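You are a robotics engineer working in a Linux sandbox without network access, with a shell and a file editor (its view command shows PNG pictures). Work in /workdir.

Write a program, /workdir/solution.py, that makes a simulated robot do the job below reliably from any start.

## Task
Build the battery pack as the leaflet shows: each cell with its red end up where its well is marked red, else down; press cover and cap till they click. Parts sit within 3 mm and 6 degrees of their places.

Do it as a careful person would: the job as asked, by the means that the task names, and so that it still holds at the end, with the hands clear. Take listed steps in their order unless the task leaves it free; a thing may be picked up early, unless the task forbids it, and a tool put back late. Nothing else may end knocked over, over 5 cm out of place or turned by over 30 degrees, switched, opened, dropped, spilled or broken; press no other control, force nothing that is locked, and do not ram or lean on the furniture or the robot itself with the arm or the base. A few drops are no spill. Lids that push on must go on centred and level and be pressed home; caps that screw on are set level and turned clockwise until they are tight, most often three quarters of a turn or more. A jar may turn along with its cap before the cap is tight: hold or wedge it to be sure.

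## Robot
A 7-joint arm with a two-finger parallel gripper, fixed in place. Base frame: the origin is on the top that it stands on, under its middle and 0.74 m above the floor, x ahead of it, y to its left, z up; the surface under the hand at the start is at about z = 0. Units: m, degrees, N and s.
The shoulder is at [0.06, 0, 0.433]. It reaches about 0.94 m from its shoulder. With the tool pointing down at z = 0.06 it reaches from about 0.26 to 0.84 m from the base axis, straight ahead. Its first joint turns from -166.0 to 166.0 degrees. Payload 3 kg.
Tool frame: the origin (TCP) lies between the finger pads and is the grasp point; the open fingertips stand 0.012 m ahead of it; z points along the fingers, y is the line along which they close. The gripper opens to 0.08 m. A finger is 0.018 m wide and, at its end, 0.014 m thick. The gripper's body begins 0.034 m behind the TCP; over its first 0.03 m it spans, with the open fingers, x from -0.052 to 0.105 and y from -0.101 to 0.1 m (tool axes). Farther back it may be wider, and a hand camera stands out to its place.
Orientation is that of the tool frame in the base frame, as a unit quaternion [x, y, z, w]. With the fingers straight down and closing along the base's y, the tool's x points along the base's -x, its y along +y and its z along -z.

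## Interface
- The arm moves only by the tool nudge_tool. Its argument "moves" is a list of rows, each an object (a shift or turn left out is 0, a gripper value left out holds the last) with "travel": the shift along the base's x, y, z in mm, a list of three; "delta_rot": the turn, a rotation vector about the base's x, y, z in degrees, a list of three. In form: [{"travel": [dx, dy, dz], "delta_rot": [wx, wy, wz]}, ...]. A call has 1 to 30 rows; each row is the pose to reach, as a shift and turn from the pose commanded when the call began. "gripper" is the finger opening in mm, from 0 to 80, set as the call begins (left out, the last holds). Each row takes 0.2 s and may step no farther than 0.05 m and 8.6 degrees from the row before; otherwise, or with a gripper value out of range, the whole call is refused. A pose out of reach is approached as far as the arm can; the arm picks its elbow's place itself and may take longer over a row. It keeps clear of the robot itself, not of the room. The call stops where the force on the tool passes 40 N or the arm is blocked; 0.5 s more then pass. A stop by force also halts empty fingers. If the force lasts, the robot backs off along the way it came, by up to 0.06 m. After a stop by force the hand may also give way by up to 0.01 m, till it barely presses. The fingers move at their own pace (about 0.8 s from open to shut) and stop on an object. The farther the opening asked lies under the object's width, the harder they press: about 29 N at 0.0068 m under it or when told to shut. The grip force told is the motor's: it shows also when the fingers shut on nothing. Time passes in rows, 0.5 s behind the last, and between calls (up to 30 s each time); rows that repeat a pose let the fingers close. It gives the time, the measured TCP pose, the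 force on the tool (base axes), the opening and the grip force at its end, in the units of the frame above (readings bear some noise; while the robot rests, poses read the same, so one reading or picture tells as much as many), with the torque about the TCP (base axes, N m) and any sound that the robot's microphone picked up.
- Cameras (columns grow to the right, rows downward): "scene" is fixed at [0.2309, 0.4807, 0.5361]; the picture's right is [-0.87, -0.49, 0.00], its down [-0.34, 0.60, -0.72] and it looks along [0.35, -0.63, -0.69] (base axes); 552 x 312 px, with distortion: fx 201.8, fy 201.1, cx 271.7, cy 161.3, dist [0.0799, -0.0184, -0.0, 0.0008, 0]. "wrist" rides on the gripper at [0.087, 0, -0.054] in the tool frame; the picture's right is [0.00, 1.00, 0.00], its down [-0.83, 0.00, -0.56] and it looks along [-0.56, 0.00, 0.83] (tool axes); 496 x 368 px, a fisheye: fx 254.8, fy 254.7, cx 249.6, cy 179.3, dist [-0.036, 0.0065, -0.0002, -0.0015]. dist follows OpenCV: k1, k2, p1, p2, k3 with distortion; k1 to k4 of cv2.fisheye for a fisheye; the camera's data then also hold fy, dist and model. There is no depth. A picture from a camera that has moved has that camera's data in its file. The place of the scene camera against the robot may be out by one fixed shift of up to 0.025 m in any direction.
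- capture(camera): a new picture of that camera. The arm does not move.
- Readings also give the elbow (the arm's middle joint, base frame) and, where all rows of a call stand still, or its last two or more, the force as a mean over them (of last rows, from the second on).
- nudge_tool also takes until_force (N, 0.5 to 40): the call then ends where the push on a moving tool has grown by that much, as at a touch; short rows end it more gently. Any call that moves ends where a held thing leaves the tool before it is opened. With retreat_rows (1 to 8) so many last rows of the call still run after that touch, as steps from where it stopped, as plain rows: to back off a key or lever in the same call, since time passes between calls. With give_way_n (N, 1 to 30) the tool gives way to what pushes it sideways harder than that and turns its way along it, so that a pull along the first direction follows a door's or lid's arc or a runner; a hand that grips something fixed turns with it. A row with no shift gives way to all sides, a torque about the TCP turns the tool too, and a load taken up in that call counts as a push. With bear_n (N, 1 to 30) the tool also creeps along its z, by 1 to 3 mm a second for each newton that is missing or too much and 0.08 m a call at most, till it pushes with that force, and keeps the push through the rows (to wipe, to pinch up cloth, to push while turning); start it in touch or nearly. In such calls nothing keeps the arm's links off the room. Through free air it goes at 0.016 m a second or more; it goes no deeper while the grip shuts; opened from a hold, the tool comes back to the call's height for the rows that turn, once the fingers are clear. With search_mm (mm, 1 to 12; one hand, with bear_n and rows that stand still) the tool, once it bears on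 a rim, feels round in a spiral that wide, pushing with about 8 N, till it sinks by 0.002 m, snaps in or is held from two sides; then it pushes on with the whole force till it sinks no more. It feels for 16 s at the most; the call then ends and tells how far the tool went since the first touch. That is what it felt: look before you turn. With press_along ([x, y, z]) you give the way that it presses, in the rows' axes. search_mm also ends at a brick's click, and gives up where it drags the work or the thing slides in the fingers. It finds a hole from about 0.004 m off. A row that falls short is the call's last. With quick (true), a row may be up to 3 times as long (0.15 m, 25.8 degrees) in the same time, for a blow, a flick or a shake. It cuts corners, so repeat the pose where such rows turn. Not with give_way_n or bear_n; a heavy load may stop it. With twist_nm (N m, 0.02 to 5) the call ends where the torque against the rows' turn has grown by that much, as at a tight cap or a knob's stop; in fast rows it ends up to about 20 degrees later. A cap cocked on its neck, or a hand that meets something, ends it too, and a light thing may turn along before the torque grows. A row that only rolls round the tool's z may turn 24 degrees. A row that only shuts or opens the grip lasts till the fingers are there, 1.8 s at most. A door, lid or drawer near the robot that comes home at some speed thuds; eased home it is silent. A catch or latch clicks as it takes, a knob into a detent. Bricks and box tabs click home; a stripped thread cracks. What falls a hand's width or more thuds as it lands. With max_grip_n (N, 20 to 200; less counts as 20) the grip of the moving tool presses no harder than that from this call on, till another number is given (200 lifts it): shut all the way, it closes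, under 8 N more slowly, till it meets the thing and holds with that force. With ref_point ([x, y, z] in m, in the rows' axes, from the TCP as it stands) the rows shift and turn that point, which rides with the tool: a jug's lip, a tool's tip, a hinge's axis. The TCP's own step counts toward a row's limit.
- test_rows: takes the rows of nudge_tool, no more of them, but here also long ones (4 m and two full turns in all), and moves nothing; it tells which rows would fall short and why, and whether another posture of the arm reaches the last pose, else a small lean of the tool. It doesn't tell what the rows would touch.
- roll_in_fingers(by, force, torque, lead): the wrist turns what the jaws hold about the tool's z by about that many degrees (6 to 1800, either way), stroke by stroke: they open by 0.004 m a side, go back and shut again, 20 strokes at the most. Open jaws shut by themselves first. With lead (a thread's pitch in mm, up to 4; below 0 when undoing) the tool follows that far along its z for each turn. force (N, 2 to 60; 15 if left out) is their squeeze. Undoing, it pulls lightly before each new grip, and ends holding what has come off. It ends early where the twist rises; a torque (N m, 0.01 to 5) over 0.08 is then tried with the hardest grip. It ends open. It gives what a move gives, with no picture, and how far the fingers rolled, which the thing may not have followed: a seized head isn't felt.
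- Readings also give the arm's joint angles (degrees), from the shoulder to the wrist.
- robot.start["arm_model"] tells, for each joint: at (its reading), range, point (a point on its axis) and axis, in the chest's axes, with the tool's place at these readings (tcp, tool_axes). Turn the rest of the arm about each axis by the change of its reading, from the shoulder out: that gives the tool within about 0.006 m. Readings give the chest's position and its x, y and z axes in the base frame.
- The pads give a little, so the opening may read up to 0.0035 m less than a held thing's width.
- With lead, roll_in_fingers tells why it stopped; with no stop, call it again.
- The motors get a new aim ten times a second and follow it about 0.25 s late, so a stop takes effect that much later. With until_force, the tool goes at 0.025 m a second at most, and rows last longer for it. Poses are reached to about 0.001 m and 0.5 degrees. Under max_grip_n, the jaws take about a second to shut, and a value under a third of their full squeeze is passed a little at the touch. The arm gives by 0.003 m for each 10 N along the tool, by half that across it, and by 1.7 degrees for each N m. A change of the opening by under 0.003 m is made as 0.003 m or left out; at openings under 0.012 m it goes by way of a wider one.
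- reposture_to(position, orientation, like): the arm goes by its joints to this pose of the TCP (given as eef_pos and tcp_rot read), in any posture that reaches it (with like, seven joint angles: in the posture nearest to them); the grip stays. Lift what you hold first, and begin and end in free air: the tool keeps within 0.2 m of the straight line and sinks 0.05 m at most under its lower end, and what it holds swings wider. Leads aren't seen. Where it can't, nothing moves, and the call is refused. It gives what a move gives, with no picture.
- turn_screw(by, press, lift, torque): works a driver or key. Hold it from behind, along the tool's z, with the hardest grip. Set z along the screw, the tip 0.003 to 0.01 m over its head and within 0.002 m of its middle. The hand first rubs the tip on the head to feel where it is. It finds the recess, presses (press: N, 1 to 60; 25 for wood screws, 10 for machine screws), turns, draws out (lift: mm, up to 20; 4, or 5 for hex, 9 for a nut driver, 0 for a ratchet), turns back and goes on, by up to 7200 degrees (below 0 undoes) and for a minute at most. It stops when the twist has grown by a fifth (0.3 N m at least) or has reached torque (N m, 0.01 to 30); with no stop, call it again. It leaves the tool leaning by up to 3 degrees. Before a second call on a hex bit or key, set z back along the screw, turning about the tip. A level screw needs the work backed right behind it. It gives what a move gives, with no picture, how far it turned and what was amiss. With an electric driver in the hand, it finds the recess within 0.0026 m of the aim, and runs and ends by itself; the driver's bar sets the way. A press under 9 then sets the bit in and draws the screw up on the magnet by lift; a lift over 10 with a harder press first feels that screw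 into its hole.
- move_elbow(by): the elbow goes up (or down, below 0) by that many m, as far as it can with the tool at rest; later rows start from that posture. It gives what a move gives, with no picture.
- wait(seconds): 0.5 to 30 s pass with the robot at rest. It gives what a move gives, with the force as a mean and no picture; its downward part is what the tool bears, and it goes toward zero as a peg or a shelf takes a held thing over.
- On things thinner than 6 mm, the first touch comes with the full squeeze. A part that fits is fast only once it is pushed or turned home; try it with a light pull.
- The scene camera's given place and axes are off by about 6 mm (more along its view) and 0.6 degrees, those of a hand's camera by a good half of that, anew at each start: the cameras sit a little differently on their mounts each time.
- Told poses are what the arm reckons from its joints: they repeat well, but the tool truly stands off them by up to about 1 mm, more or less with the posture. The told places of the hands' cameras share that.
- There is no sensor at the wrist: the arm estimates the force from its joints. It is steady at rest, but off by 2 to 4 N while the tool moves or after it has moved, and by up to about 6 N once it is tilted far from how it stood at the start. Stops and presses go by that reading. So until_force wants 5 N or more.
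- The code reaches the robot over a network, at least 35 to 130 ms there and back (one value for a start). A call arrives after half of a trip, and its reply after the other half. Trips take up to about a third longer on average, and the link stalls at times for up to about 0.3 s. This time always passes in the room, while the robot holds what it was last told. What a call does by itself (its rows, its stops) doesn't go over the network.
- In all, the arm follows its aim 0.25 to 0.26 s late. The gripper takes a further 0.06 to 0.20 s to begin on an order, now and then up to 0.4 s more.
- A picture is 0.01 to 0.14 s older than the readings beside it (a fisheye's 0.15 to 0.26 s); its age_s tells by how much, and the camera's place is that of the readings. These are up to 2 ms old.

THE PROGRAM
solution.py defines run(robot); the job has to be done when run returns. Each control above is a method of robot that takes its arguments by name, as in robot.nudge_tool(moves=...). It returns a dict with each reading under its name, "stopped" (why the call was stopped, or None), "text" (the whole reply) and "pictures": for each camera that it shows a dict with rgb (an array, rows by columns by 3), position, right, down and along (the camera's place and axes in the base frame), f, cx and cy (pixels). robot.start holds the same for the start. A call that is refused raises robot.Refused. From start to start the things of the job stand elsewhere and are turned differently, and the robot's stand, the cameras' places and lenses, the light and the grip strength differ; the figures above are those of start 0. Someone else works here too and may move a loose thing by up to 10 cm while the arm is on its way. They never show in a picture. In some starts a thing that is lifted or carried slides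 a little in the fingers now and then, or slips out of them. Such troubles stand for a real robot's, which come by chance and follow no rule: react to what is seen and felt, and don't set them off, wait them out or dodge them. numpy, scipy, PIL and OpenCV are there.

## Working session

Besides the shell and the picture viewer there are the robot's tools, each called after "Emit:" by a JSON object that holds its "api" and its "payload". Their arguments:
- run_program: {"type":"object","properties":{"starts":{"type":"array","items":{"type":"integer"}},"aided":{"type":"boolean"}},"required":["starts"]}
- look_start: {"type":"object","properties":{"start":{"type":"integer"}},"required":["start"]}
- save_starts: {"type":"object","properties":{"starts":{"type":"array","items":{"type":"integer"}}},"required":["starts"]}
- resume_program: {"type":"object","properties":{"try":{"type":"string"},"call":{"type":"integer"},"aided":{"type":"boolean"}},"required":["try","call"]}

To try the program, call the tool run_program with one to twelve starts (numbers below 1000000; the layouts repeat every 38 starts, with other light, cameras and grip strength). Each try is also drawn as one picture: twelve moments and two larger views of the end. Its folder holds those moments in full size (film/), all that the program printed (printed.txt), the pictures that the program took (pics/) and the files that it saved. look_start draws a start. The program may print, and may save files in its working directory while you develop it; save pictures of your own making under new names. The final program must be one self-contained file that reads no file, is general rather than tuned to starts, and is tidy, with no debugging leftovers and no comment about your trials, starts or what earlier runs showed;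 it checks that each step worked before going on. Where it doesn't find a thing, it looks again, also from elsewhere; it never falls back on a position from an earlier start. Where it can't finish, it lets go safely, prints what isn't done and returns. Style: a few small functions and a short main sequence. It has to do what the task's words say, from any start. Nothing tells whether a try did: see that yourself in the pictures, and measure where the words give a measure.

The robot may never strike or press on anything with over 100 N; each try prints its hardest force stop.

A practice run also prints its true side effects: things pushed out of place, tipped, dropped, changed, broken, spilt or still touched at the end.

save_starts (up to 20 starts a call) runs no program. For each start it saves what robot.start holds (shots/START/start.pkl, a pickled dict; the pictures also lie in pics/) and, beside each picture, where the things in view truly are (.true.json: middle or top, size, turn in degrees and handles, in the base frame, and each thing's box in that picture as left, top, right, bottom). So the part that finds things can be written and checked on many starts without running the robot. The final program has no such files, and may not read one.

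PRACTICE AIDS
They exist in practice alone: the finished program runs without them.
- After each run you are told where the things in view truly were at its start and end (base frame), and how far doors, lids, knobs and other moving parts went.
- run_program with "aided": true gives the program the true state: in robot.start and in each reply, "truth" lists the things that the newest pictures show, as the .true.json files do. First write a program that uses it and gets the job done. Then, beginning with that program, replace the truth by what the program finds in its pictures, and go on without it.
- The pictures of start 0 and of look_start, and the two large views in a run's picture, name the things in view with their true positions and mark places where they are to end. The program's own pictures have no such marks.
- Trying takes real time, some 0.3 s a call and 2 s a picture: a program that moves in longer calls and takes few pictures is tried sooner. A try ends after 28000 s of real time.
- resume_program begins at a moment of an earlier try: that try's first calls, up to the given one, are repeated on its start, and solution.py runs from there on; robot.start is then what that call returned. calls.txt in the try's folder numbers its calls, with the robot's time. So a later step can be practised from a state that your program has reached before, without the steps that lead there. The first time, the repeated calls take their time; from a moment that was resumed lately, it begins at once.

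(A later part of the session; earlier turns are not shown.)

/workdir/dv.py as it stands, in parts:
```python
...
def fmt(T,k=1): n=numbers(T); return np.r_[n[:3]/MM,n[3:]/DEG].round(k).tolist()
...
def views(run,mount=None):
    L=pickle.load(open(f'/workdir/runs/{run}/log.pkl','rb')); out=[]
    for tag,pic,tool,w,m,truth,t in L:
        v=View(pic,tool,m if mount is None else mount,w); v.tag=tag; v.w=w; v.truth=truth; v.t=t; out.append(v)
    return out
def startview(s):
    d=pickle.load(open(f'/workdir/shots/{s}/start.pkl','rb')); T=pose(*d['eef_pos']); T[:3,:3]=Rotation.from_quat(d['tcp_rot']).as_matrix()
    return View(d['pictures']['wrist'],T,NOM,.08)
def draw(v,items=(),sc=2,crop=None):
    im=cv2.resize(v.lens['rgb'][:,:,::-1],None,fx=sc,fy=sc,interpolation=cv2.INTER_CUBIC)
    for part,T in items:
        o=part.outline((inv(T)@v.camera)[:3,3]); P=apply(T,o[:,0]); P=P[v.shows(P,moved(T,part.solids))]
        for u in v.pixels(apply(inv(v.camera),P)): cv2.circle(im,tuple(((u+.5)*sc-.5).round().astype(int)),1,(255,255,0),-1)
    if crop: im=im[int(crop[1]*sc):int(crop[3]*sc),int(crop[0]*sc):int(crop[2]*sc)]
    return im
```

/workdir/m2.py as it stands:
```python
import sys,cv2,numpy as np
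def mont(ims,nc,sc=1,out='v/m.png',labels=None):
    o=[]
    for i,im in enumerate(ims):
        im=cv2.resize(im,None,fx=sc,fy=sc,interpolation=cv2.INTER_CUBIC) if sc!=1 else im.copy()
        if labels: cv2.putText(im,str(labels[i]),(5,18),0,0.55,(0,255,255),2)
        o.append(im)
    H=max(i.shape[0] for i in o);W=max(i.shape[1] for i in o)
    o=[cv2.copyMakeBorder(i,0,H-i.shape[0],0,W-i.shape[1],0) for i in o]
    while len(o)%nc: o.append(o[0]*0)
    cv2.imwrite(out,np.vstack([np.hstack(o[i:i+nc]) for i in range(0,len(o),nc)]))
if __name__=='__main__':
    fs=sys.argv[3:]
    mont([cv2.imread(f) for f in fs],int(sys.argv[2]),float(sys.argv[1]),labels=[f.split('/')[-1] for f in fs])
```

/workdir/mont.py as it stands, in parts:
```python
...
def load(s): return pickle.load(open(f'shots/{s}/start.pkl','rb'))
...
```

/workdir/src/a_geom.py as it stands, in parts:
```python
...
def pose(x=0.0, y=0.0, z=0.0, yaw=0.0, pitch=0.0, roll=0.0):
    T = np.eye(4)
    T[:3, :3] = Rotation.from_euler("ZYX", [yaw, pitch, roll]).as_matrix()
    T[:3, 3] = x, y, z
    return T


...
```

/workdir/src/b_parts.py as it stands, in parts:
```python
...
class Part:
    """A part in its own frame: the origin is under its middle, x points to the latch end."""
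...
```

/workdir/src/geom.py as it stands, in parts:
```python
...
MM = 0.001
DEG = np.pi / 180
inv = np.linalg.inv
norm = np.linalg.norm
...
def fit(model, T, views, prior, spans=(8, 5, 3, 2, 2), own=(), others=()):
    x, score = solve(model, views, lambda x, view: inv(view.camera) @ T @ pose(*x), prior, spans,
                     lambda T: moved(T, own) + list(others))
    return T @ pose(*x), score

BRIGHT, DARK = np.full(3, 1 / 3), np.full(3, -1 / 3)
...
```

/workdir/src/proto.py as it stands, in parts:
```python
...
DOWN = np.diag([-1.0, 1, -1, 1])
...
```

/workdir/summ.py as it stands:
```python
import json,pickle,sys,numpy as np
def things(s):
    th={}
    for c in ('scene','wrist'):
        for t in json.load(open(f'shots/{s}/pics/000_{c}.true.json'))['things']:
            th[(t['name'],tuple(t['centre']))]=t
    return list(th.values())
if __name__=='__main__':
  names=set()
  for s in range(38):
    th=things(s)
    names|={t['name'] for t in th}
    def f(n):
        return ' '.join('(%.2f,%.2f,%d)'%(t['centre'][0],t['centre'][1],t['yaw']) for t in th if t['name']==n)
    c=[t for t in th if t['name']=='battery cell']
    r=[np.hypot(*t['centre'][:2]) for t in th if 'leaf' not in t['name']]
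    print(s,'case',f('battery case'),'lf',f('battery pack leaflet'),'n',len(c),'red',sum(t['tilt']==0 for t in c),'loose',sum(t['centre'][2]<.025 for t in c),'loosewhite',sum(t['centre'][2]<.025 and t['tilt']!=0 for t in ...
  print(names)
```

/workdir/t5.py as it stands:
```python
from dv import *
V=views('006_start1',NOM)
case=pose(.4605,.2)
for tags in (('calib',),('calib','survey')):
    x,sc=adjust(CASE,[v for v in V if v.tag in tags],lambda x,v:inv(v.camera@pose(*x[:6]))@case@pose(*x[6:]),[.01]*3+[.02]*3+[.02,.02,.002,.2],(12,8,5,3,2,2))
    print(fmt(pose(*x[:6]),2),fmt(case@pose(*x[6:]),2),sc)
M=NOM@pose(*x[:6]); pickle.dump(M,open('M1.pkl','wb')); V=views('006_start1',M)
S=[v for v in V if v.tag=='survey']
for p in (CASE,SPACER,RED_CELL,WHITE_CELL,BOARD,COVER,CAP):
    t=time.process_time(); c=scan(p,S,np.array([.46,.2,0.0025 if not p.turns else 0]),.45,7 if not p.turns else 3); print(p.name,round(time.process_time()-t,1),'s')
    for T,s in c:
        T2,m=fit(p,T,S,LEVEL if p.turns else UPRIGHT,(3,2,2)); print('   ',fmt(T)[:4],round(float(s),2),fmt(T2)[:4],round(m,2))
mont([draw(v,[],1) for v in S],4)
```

```bash
cd /workdir && python t5.py && cat runs/006_start1/printed.txt | cut -c1-260 | head -120
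```

```text
[-0.52, 0.31, -4.78, -0.37, 0.1, 0.08] [461.09, 199.61, 1.25, 0.03, 0.0, 0.0] 0.8990066399476496
[-0.51, -0.59, -4.43, -0.22, 0.08, -0.11] [461.09, 199.52, 0.69, -0.12, 0.0, 0.0] 0.8422068536520961
case 5.7 s
    [460.0, 200.0, 0.0, 0.0] 0.78 [461.0, 199.4, 0.0, -0.1] 0.8
    [434.0, 200.0, 0.0, 0.0] 0.54 [435.0, 199.5, 0.0, -0.2] 0.6
    [486.0, 200.0, 0.0, 0.0] 0.5 [486.9, 199.4, 0.0, -0.1] 0.58
spacer 3.1 s
    [608.0, 360.0, 0.0, 16.0] 0.83 [608.5, 360.8, 0.0, 16.9] 0.92
    [634.0, 368.0, 0.0, 16.0] 0.64 [633.3, 368.4, 0.0, 17.1] 0.66
    [584.0, 352.0, 0.0, 20.0] 0.63 [583.4, 353.2, 0.0, 17.0] 0.65
red-up cell 2.1 s
    [318.0, 370.0, 2.5, 0.0] 0.86 [318.0, 372.0, 0.9, 0.0] 0.89
    [342.0, -4.0, 2.5, 0.0] 0.81 [344.2, -6.9, -1.0, 0.0] 0.87
    [684.0, 104.0, 2.5, 0.0] 0.74 [686.0, 102.9, 0.6, 0.0] 0.77
    [738.0, 108.0, 2.5, 0.0] 0.64 [741.8, 107.1, 0.1, 0.0] 0.73
    [622.0, 266.0, 2.5, 0.0] 0.31 [624.1, 265.3, 1.6, -0.0] 0.27
    [286.0, 142.0, 2.5, 0.0] 0.31 [285.2, 142.8, 3.2, 0.0] 0.55
    [320.0, 210.0, 2.5, 0.0] 0.3 [319.8, 208.4, 4.0, 0.0] 0.25
white-up cell 1.1 s
    [318.0, 370.0, 2.5, 0.0] 0.71 [317.9, 371.9, 1.5, 0.0] 0.68
    [344.0, -4.0, 2.5, 0.0] 0.7 [343.9, -6.7, 0.2, 0.0] 0.72
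    [684.0, 104.0, 2.5, 0.0] 0.62 [686.0, 102.9, 0.6, 0.0] 0.63
    [592.0, 202.0, 2.5, 0.0] 0.6 [592.8, 202.2, 5.5, -0.0] 0.52
    [338.0, 154.0, 2.5, 0.0] 0.58 [338.8, 153.0, 0.2, 0.0] 0.66
    [738.0, 108.0, 2.5, 0.0] 0.56 [742.1, 107.0, -0.1, 0.0] 0.63
    [578.0, 254.0, 2.5, 0.0] 0.55 [578.2, 254.0, 5.1, -0.0] 0.44
link board 5.4 s
    [464.0, 330.0, 0.0, 76.0] 0.68 [464.0, 331.0, 0.0, 77.8] 0.8
    [458.0, 306.0, 0.0, -104.0] 0.49 [458.5, 306.0, 0.0, -102.2] 0.6
    [452.0, 280.0, 0.0, -104.0] 0.26 [452.9, 279.6, 0.0, -102.1] 0.37
cover 5.0 s
    [516.0, 82.0, 0.0, -160.0] 0.71 [516.0, 81.3, 0.0, -161.2] 0.76
    [468.0, 64.0, 0.0, 20.0] 0.33 [466.9, 64.6, 0.0, 18.9] 0.43
    [562.0, 98.0, 0.0, 20.0] 0.29 [563.3, 97.4, 0.0, 18.7] 0.33
cap 1.4 s
    [228.0, 320.0, 0.0, 104.0] 0.86 [227.2, 319.9, 0.0, 105.4] 0.46
    [590.0, 472.0, 0.0, 176.0] 0.58 [589.1, 477.1, 0.0, 179.6] 0.42
    [488.0, 200.0, 0.0, 96.0] 0.5 [489.8, 199.3, 0.0, 87.8] 0.25
mount [-0.3, -0.2, -5.2, -0.8, 0.0, -0.1] case [460.6, 199.2, 1.1, 0.4, 0.0, 0.0] 0.9348659003831418
   mv 24.9 {'gripper': 76} err [-0.1  0.1 -0.6] None {} [-0.3, -2.5, -0.9] 0.076 0.1
spacer [608.7, 360.7, 0.0, -162.2, 0.0, 0.0] 0.68 [609.9, 361.0, 0.0, -162.5, 0.0, 0.0] 0.45
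   mv 31.1 {'until_force': 10} err [-0.4  0.3 -0.4] None {} [0.6, -1.3, -0.4] 0.076 0.0
   mv 32.5 {'gripper': 0} err [-0.5  0.2 -0.4] None {} [0.4, -1.0, -0.4] 0.0568 27.0
 held [0.6, -0.3, -31.6, -179.9, 0.3, 0.1]
 err [-0.1  0.1 -0.2] 0.0568
   mv 39.4 {'until_force': 10} err [ 0.9  0.3 11.3] stopped in row 1: the force on the tool changed by as much as was asked; the commanded pose now lies on the row's line, as far along as the tool got {'stopped in row 1': "the force on the tool changed by as m
 left 9.3
   mv 40.6 {'gripper': 65} err [-1.3 -0.1  0.2] None {} [-0.9, -1.0, -0.9] 0.065 0.1
spacer in [-0.9, 1.7, 0.0, -3.5, 0.0, -0.0] 0.30677290836653387 [-0.9, 0.4, 4.2, -3.4, 0.0, 0.0]
   mv 43.3 {'gripper': 40} err [-1.3  0.1  0.6] None {} [0.3, -0.7, -1.4] 0.0401 0.1
red [344.1, -6.4, 0.0, 38.0, 0.0, 0.0] 0.72 [344.4, -6.5, 0.0, 38.0, 0.0, 0.0] 0.49
   mv 50.6 {'until_force': 10} err [-1.3  0.2  0.1] None {} [-0.3, -0.2, -0.3] 0.0401 0.0
   mv 52.0 {'gripper': 0} err [-1.4  0.2  0.1] None {} [-0.3, 0.2, -0.3] 0.0215 27.5
 held [0.6, -0.8, -44.1, -0.2, 0.5, 0.2]
 err [-1.  -0.3  1.3] 0.0215
   mv 59.0 {'until_force': 10} err [-0.8 -0.3 31.6] stopped in row 1: the force on the tool changed by as much as was asked; the commanded pose now lies on the row's line, as far along as the tool got {'stopped in row 1': "the force on the tool changed by as m
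 left 31.6
   mv 63.3 {'bear_n': 10, 'search_mm': 3} err [ -0.7  -1.1 -16.2] stopped in row 2: it sank and bears again, or is held from two sides; the commanded pose is now the measured one {'the tool went since the first touch': [-0.0012, -0.0012, -0.0142], 'stopped in 
 left 15.4
   mv 64.5 {'gripper': 29} err [0.1 0.  0.2] None {} [0.2, -0.1, -0.6] 0.0283 0.1
spacer in [-1.2, 0.3, 0.0, -0.1, 0.0, -0.0] 0.29
   mv 67.0 {'gripper': 40} err [-0.2 -0.2 -0.9] None {} [0.3, 0.8, -3.1] 0.0395 0.0
red [316.9, 371.4, 0.0, -133.0, 0.0, 0.0] 0.62 [316.1, 371.5, -0.0, -133.0, 0.0, 0.0] 0.53
   mv 74.1 {'until_force': 10} err [-0.4 -0.3 -0.1] None {} [0.5, 0.1, -0.4] 0.0395 0.1
   mv 75.5 {'gripper': 0} err [-0.3 -0.4 -0.1] None {} [0.6, 0.4, -0.4] 0.0215 26.9
 held [0.0, -0.3, -43.9, 90.1, -0.3, 0.1]
 err [-0.2 -0.1 -0.2] 0.0215
   mv 83.5 {'until_force': 10} err [ 0.4 -0.2 29.8] stopped in row 1: the force on the tool changed by as much as was asked; the commanded pose now lies on the row's line, as far along as the tool got {'stopped in row 1': "the force on the tool changed by as m
 left 29.8
   mv 99.6 {'bear_n': 10, 'search_mm': 3} err [ 1.4  1.4 -7.4] stopped in row 2: it sank and bears again, or is held from two sides; the commanded pose is now the measured one {'the tool went since the first touch': [0.0011, 0.001, -0.0063], 'stopped in row 2'
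 left 22.4
   mv 100.9 {'gripper': 29} err [0. 0. 0.] None {} [0.4, -0.1, -1.3] 0.0287 0.2
spacer in [-1.3, 0.0, 0.0, 0.6, 0.0, 0.0] 0.31
   mv 103.3 {'gripper': 40} err [ 0.2 -0.1 -0.4] None {} [0.0, -0.4, -2.1] 0.0395 0.1
red [741.1, 107.3, 0.0, 110.0, 0.0, 0.0] 0.62 [740.9, 108.0, 0.0, 110.0, 0.0, 0.0] 0.53
   mv 110.6 {'until_force': 10} err [ 0.  -0.3 -0.1] None {} [0.2, 0.3, -0.4] 0.0395 0.1
   mv 112.0 {'gripper': 0} err [-0.1 -0.3 -0.1] None {} [-0.4, 0.4, -0.9] 0.0213 27.0
 held [0.2, -0.0, -43.9, 30.3, 0.1, 0.1]
 err [ 0.2 -0.8 -0.4] 0.0213
   mv 119.2 {'until_force': 10} err [ 0.2  0.6 23.3] stopped in row 1: the force on the tool changed by as much as was asked; the commanded pose now lies on the row's line, as far along as the tool got {'stopped in row 1': "the force on the tool changed by as 
 left 23.3
   mv 120.5 {'gripper': 29} err [-0.4 -0.8  0. ] None {} [-0.1, -0.5, -0.8] 0.0293 0.0
spacer in [-1.6, 0.1, -0.0, 0.9, 0.0, 0.0] 0.34
   mv 123.0 {'gripper': 40} err [ 0.1 -0.8  0.4] None {} [-0.5, -0.4, -1.1] 0.0403 0.1
red [685.6, 103.2, 0.0, 133.0, 0.0, 0.0] 0.64 [685.4, 104.0, 0.0, 133.0, 0.0, 0.0] 0.53
   mv 129.9 {'until_force': 10} err [ 0.2 -0.6  0.4] None {} [1.1, -0.5, -0.2] 0.0403 0.1
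   mv 131.1 {'gripper': 0} err [ 0.1 -0.5  0.5] None {} [1.1, -0.2, 0.1] 0.0213 27.1
 held [0.6, 0.4, -44.5, 59.6, -0.2, -0.0]
 err [ 0.7 -1.   0.6] 0.0213
   mv 138.6 {'until_force': 10} err [ 0.5 -1.  19.9] stopped in row 1: the force on the tool changed by as much as was asked; the commanded pose now lies on the row's line, as far along as the tool got {'stopped in row 1': "the force on the tool changed by as 
 left 19.9
   mv 139.9 {'gripper': 29} err [0.1 0.  0.3] None {} [1.0, -0.7, -0.6] 0.0295 0.0
spacer in [-1.8, -0.1, -0.0, -0.0, 0.0, -0.0] 0.31
   mv 142.4 {'gripper': 40} err [0.1 0.1 0.7] None {} [0.5, -0.7, -1.4] 0.0405 0.1
white [273.8, 198.4, 5.0, -171.0, 0.0, 0.0] 0.6 [273.6, 198.6, 5.0, -171.0, 0.0, 0.0] 0.9
   mv 150.3 {'until_force': 10} err [-0.4  1.   0.7] None {} [-0.4, -0.8, -1.3] 0.0405 0.0
   mv 151.7 {'gripper': 0} err [-0.3  0.8  0.9] None {} [-0.4, -1.0, 0.1] 0.0213 27.2
 held [-0.8, 0.3, -44.9, 59.9, 0.0, 0.0]
 err [-0.3  0.2  0.5] 0.0213
   mv 158.6 {'until_force': 10} err [-0.7  0.5  0.9] None {} [-2.0, -0.7, 1.6] 0.0213 26.8
 left 13.9
   mv 159.8 {'gripper': 29} err [-0.4  0.8  0.9] None {} [-1.1, -0.1, 2.5] 0.0295 0.5
spacer in [-2.5, -1.5, -0.0, 1.1, 0.0, -0.0] 0.45
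   mv 162.4 {'gripper': 40} err [-0.9  0.6  0.5] None {} [-0.4, -0.4, -0.7] 0.0403 0.1
white [335.9, 153.8, 5.0, -171.0, 0.0, 0.0] 0.5 [335.2, 153.7, 5.0, -171.0, 0.0, 0.0] 0.6
   mv 169.6 {'until_force': 10} err [-0.3  0.9  0.4] None {} [0.4, -0.5, -0.6] 0.0403 0.0
   mv 170.9 {'gripper': 0} err [-0.3  0.8  0.4] None {} [0.4, -0.4, -0.3] 0.0213 27.0
 held [-0.8, 0.4, -44.4, 60.0, -0.1, 0.1]
 err [-0.8  0.9  0.4] 0.0213
   mv 177.8 {'until_force': 10} err [ 0.8  0.6 18. ] stopped in row 1: the force on the tool changed by as much as was asked; the commanded pose now lies on the row's line, as far along as the tool got {'stopped in row 1': "the force on the tool changed by as 
 left 31.0
   mv 185.3 {'bear_n': 10, 'search_mm': 3} err [  1.2  -1.1 -13.3] stopped in row 2: it sank and bears again, or is held from two sides; the commanded pose is now the measured one {'the tool went since the first touch': [0.0018, -0.0013, -0.0131], 'stopped in 
 left 17.7
   mv 186.6 {'gripper': 29} err [ 0.   0.  -0.1] None {} [-0.9, -1.3, 0.1] 0.0293 0.0
spacer in [-3.5, -1.3, -0.0, -0.2, 0.0, -0.0] 0.51
   mv 189.1 {'gripper': 40} err [-0.3  0.  -0.7] None {} [-0.7, -0.6, -1.8] 0.0403 0.1
white [591.4, 202.5, 5.0, -164.0, 0.0, 0.0] 0.5 [590.7, 203.3, 5.0, -164.0, 0.0, 0.0] 0.97
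   mv 197.0 {'until_force': 10} err [-0.2 -0.3 -0.8] None {} [-0.5, -0.7, 0.1] 0.0403 0.0
   mv 198.4 {'gripper': 0} err [ 0.2 -0.1 -0.2] None {} [-0.3, -0.9, 0.3] 0.0215 26.4
 held [-0.0, 0.2, -43.8, 90.0, -0.0, 0.2]
 err [-0.  -0.1 -0.1] 0.0215
   mv 204.4 {'until_force': 10} err [ 0.6 -0.1 15.4] stopped in row 1: the force on the tool changed by as much as was asked; the commanded pose now lies on the row's line, as far along as the tool got {'stopped in row 1': "the force on the tool changed by as 
 left 28.4
   mv 215.4 {'bear_n': 10, 'search_mm': 3} err [  2.5   2.4 -17.9] stopped in row 2: it sank and bears again, or is held from two sides; the commanded pose is now the measured one {'the tool went since the first touch': [0.0026, 0.0023, -0.0178], 'stopped in r
 left 10.5
   mv 216.7 {'gripper': 29} err [ 0.  -0.1  0. ] None {} [-0.3, 0.1, 0.1] 0.0295 0.0
spacer in [-0.6, -1.2, 0.0, 0.1, 0.0, 0.0] 0.8
   mv 219.2 {'gripper': 40} err [ 0.1 -0.3 -0.7] None {} [1.7, -1.0, -0.2] 0.0405 0.1
white [576.6, 254.5, 5.0, -164.0, 0.0, 0.0] 0.9 [575.8, 255.1, 5.0, -164.0, 0.0, 0.0] 1.0
   mv 225.5 {'until_force': 10} err [-0.5  0.  -0.2] None {} [0.6, -1.9, 0.0] 0.0405 0.0
   mv 226.9 {'gripper': 0} err [-0.  -0.4  0. ] None {} [-0.1, -1.6, -0.7] 0.0215 27.0
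 held [0.4, -0.3, -44.0, 90.2, 0.2, 0.0]
 err [-0.2 -0.5 -0.2] 0.0215
   mv 233.0 {'until_force': 10} err [-0.1  0.1 -0.2] None {} [-0.4, 0.3, 0.2] 0.0215 27.1
 left 12.8
   mv 234.3 {'gripper': 29} err [-0.1  0.2 -0.5] None {} [-1.1, -0.4, 0.0] 0.0295 0.1
spacer in [-0.6, -2.2, 0.0, -0.1, 0.0, 0.0] 0.81
   mv 236.7 {'gripper': 36} err [ 0.1 -0.3  0.1] None {} [0.3, -1.3, -1.6] 0.0365 0.0
board [463.8, 330.0, 0.0, 78.5, 0.0, 0.0] 0.71 [463.3, 330.2, 0.0, 78.7, 0.0, 0.0] 0.54
   mv 243.4 {'until_force': 10} err [ 0.3 -0.2 -0.5] None {} [-0.3, -0.4, 0.0] 0.0365 0.0
   mv 244.8 {'gripper': 0} err [ 0.2 -0.2 -0.5] None {} [0.0, -0.1, 0.1] 0.0175 26.7
 held [-25.8, -0.1, -41.5, 0.2, -0.0, -0.3]
 err [ 0.4 -0.4  0.1] 0.0175
   mv 252.2 {'until_force': 8} err [ 0.2 -0.1  0.8] None {} [-1.7, 0.6, 3.1] 0.0175 27.3
 left -1.2
   mv 253.5 {'gripper': 25} err [ 0.1  0.  -0.1] None {} [0.3, -0.7, -0.5] 0.0255 0.1
   mv 256.2 {'gripper': 48} err [-0.1 -0.5 -0.4] None {} [-0.9, -0.1, 0.0] 0.0485 0.1
cover [516.8, 81.7, 0.0, -160.8, 0.0, 0.0] 0.75 [517.2, 82.1, 0.0, -160.7, 0.0, 0.0] 0.6
   mv 262.5 {'until_force': 10} err [ 0.5 -0.5 -0.1] None {} [-0.8, -0.8, -0.2] 0.0485 0.1
   mv 263.9 {'gripper': 0} err [ 0.5 -0.3 -0.1] None {} [-0.9, -0.7, 0.4] 0.0296 26.7
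 held [25.9, 0.2, -67.8, 179.8, 0.2, 0.2]
 err [ 0.2 -0.2 -0.7] 0.0296
   mv 275.6 {'until_force': 10} err [ 0.1  0.1 12.7] stopped in row 2: the force on the tool changed by as much as was asked; the commanded pose now lies on the row's line, as far along as the tool got {'stopped in row 2': "the force on the tool changed by as 
 left 10.7
   mv 280.3 {'bear_n': 30, 'search_mm': 3} err [ -0.9  -1.3 -12.4] stopped in row 2: it sank and bears again, or is held from two sides; the commanded pose is now the measured one {'the tool went since the first touch': [-0.0011, -0.0014, -0.012], 'heard': 'sn
 left -1.7
   mv 281.6 {'gripper': 37} err [ 0.2 -0.1  0.1] None {} [0.6, 0.7, 0.2] 0.0367 0.0
   mv 284.1 {'gripper': 55} err [-0.6 -0.2  0.1] None {} [0.8, -1.4, -0.9] 0.0545 0.0
```

View /workdir/start0/pics/000_scene.png

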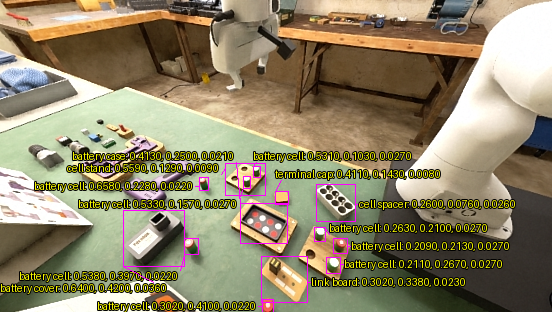

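```bash
cd /workdir && cat > t6.py <<'E'
from dv import *
M=pickle.load(open('M1.pkl','rb')); V=views('006_start1',M)
print([(i,v.tag) for i,v in enumerate(V)])
sel=[v for v in V if v.tag in('spacer near','spacer gripped','spacer hover','spacer after','board gripped','board hover','cover gripped','cover hover','cap hover')]
mont([draw(v,[],1) for v in sel],3,labels=[v.tag for v in sel])
sel=[V[i] for i in (4,5,6,7)]+[v for v in V if v.tag in('red hover',)][2:4]+[v for v in V if v.tag in('white hover','white after','white near')][-3:]
mont([draw(v,[],1) for v in sel],3,labels=[v.tag for v in sel],out='v/m2.png')
E
python t6.py
```

```text
[(0, 'calib'), (1, 'calib'), (2, 'calib'), (3, 'calib'), (4, 'survey'), (5, 'survey'), (6, 'survey'), (7, 'survey'), (8, 'spacer far'), (9, 'spacer near'), (10, 'spacer gripped'), (11, 'spacer hover'), (12, 'spacer down'), (13, 'spacer after'), (14, 'red far'), (15, 'red near'), (16, 'red gripped'), (17, 'red hover'), (18, 'red down'), (19, 'red after'), (20, 'red far'), (21, 'red near'), (22, 'red gripped'), (23, 'red hover'), (24, 'red down'), (25, 'red after'), (26, 'red far'), (27, 'red near'), (28, 'red gripped'), (29, 'red hover'), (30, 'red down'), (31, 'red after'), (32, 'red far'), (33, 'red near'), (34, 'red gripped'), (35, 'red hover'), (36, 'red down'), (37, 'red after'), (38, 'white far'), (39, 'white near'), (40, 'white gripped'), (41, 'white hover'), (42, 'white down'), (43, 'white after'), (44, 'white far'), (45, 'white near'), (46, 'white gripped'), (47, 'white hover'), (48, 'white down'), (49, 'white after'), (50, 'white far'), (51, 'white near'), (52, 'white gripped'), (53, 'white hover'), (54, 'white down'), (55, 'white after'), (56, 'white far'), (57, 'white near'), (58, 'white gripped'), (59, 'white hover'), (60, 'white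 down'), (61, 'white after'), (62, 'board far'), (63, 'board near'), (64, 'board gripped'), (65, 'board hover'), (66, 'board down'), (67, 'board after'), (68, 'cover far'), (69, 'cover near'), (70, 'cover gripped'), (71, 'cover hover'), (72, 'cover down'), (73, 'cover after'), (74, 'cap far'), (75, 'cap near'), (76, 'cap gripped'), (77, 'cap hover'), (78, 'cap down'), (79, 'cap after'), (80, 'end')]
```

View /workdir/v/m.png

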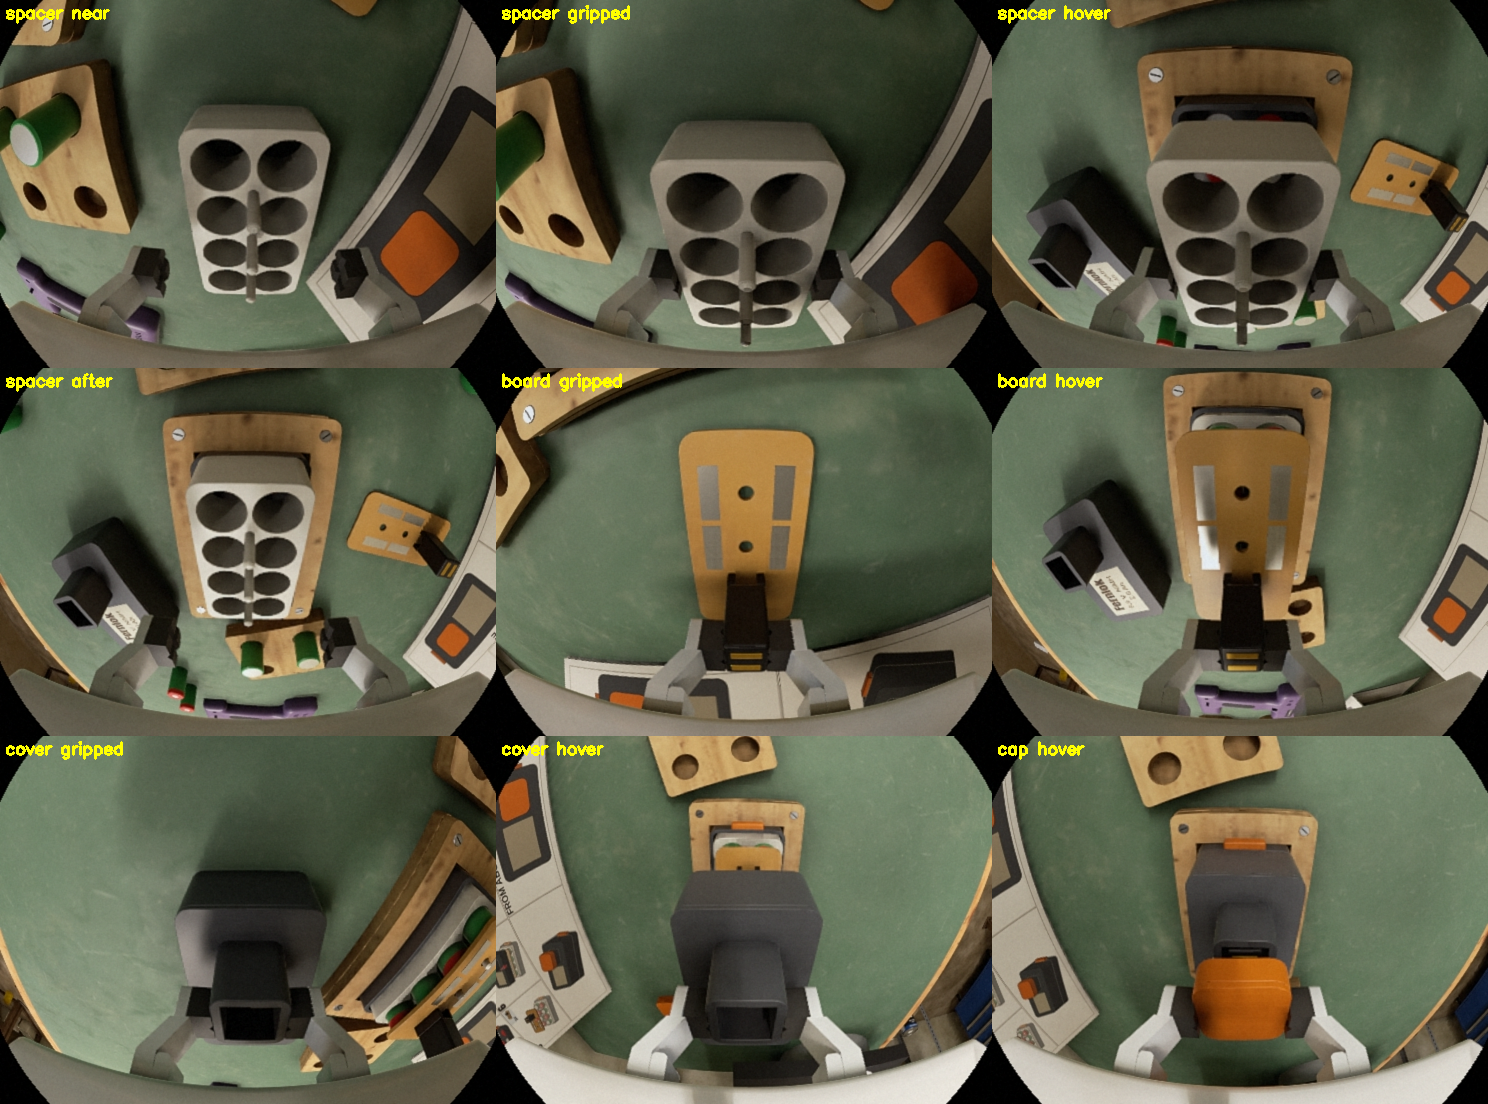

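View /workdir/v/m2.png

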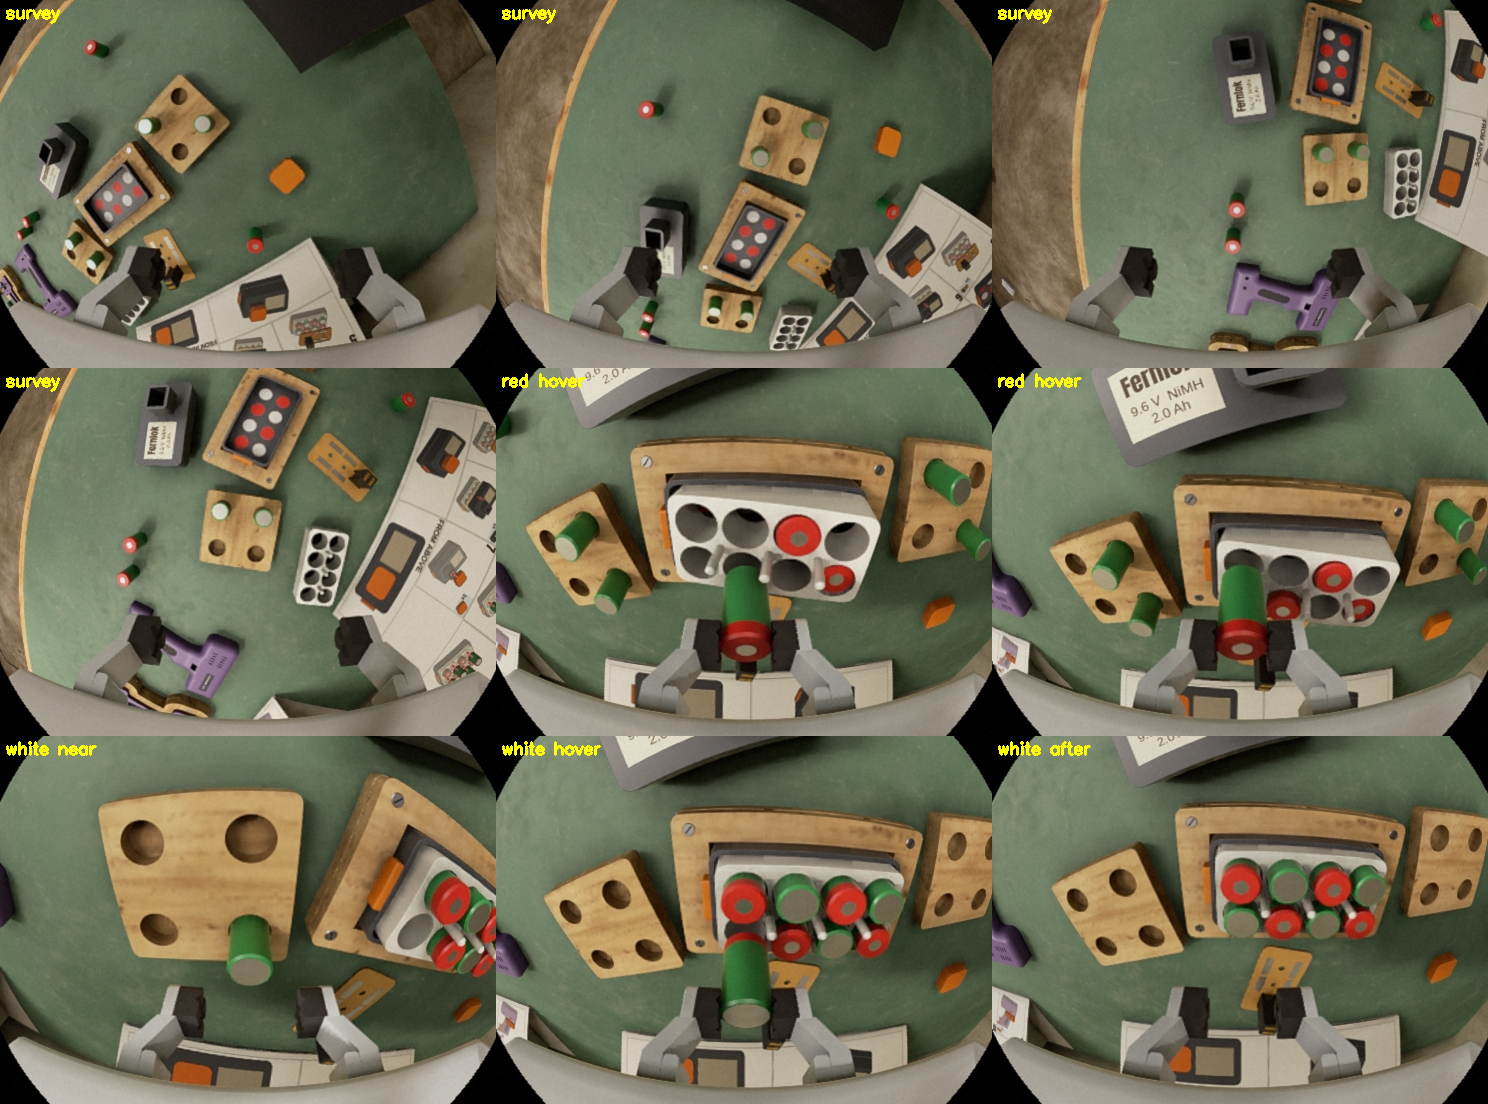

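```bash
cd /workdir && ls runs/006_start1 runs/006_start1/film && python - <<'E'
from summ import *
for s in (0,1,2,3,4):
    for t in things(s):
        if 'leaf' in t['name'] or 'case' in t['name']: print(s,{k:v for k,v in t.items() if k!='box'})
print({t['name'] for s in range(38) for t in things(s)})
E
python - <<'E'
import cv2,glob
from m2 import mont
fs=sorted(glob.glob('/workdir/runs/006_start1/film/*'))
ims=[cv2.imread(f) for f in fs]; print([i.shape for i in ims])
mont(ims[1:12:2],2,1,out='/workdir/v/m.png')
E
```

```text
runs/006_start1:
calls.txt
film
film.png
log.pkl
pics
printed.txt
solution.py

runs/006_start1/film:
00_0s.png
01_19s.png
02_37s.png
03_59s.png
04_76s.png
05_106s.png
06_126s.png
07_149s.png
08_176s.png
09_227s.png
10_270s.png
11_309s.png
0 {'name': 'battery case', 'centre': [0.413, 0.25, 0.021], 'size': [0.123, 0.066, 0.022], 'yaw': 0.0, 'tilt': 0, 'foot_top_z': [0.01, 0.032]}
1 {'name': 'battery pack leaflet', 'centre': [0.46, 0.524, 0.133], 'size': [0.42, 0.193, 0.265], 'yaw': 0.0, 'tilt': 0, 'foot_top_z': [0.0, 0.265]}
1 {'name': 'battery case', 'centre': [0.463, 0.2, 0.021], 'size': [0.123, 0.066, 0.022], 'yaw': 0.0, 'tilt': 0, 'foot_top_z': [0.01, 0.032]}
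2 {'name': 'battery case', 'centre': [0.463, 0.2, 0.021], 'size': [0.123, 0.066, 0.022], 'yaw': 0.0, 'tilt': 0, 'foot_top_z': [0.01, 0.032]}
3 {'name': 'battery case', 'centre': [0.2, -0.363, 0.021], 'size': [0.123, 0.066, 0.022], 'yaw': -90.0, 'tilt': 0, 'foot_top_z': [0.01, 0.032]}
4 {'name': 'battery case', 'centre': [0.463, 0.15, 0.021], 'size': [0.123, 0.066, 0.022], 'yaw': 0.0, 'tilt': 0, 'foot_top_z': [0.01, 0.032]}
{'battery cover', 'terminal cap', 'upper drill shell', 'battery pack leaflet', 'battery cell', 'cell stand', 'link board', 'cell spacer', 'battery case'}
[(400, 640, 3), (400, 640, 3), (400, 640, 3), (400, 640, 3), (400, 640, 3), (400, 640, 3), (400, 640, 3), (400, 640, 3), (400, 640, 3), (400, 640, 3), (400, 640, 3), (400, 640, 3)]
```

View /workdir/v/m.png

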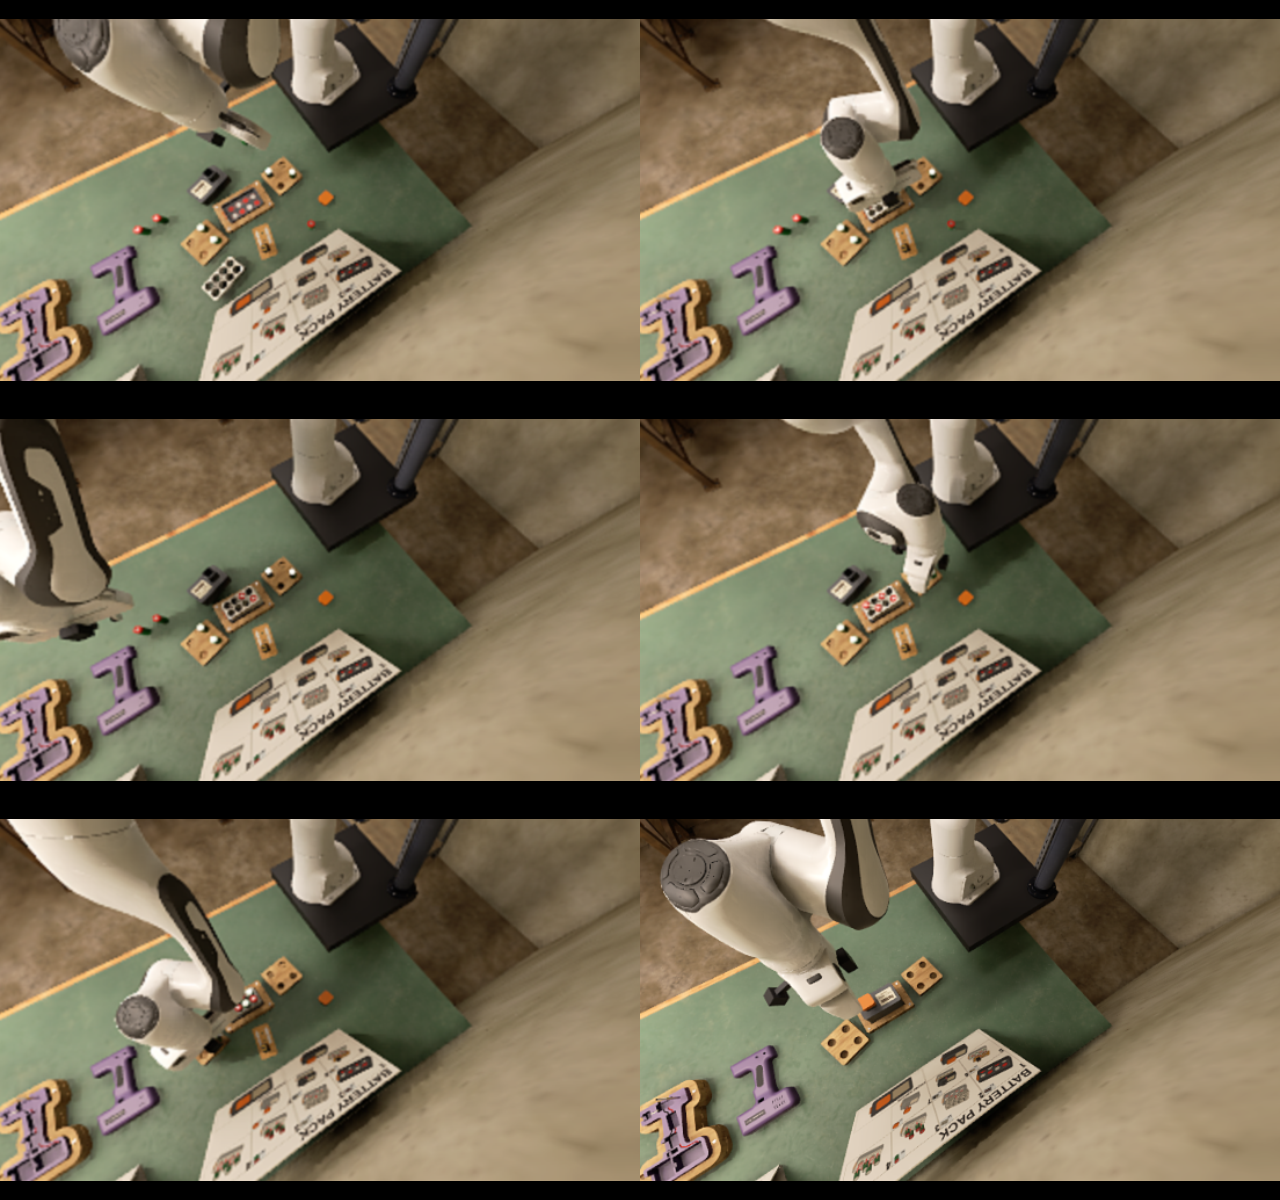

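```bash
cd /workdir && cat > t7.py <<'E'
from dv import *
M=pickle.load(open('M1.pkl','rb')); V=views('006_start1',M)
def line(a,b,out,tint,n):
    a,b=np.array(a)*MM,np.array(b)*MM
    p=np.linspace(a,b,n); t=(b-a)/norm(b-a)
    return np.stack([p,0*p+out,0*p+t,0*p+tint],1)
L=Part('leaf',[line((-210,0,0),(210,0,0),(0,-1,0),BRIGHT,60),line((-210,0,0),(-210,300,0),(-1,0,0),BRIGHT,40),line((210,0,0),(210,300,0),(1,0,0),BRIGHT,40)],[],[],1)
S=[V[i] for i in (4,5,6,7,8,9,13,19,62,68,74,79,80)]
for lean in (50,58):
    T,m=fit(L,pose(.46,.4275,0.003,0,0,lean*DEG),S,FREE,(10,8,6,4,3,2,2)); print(fmt(T),m)
mont([draw(v,[(L,T)],1) for v in S[:9]],3)
E
python t7.py; python - <<'E'
import sys; sys.path.insert(0,'/workdir')
from dv import *
from summ import things
for s in range(38):
    th=things(s); c=[t for t in th if t['name']=='battery case'][0]; C=pose(*c['centre'][:2],0,c['yaw']*DEG)
    v=startview(s); lf=[t for t in th if 'leaf' in t['name']]
    print(s,c['centre'][:2],c['yaw'],'hand',fmt(inv(C)@v.tool@DOWN,0)[:4],'base',fmt(inv(C),0)[:2],'leaf',[fmt(inv(C)@pose(*t['centre'],t['yaw']*DEG),0)[:4] for t in lf], len(th))
E
```

```text
[461.0, 426.5, 6.1, -0.2, -0.2, 59.5] 0.8190883190883191
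[461.0, 426.5, 6.1, -0.2, -0.2, 59.5] 0.8202567760342369
0 [0.413, 0.25] 0.0 hand [121.0, -162.0, 355.0, 0.0] base [-413.0, -250.0] leaf [] 14
1 [0.463, 0.2] 0.0 hand [-215.0, 123.0, 319.0, -0.0] base [-463.0, -200.0] leaf [[-3.0, 324.0, 133.0, 0.0]] 15
2 [0.463, 0.2] 0.0 hand [20.0, -152.0, 270.0, 0.0] base [-463.0, -200.0] leaf [] 15
3 [0.2, -0.363] -90.0 hand [108.0, -182.0, 327.0, 90.0] base [-363.0, -200.0] leaf [] 15
4 [0.463, 0.15] 0.0 hand [20.0, -105.0, 345.0, -0.0] base [-463.0, -150.0] leaf [] 15Traceback (most recent call last):
  File "<stdin>", line 5, in <module>
IndexError: list index out of range
```

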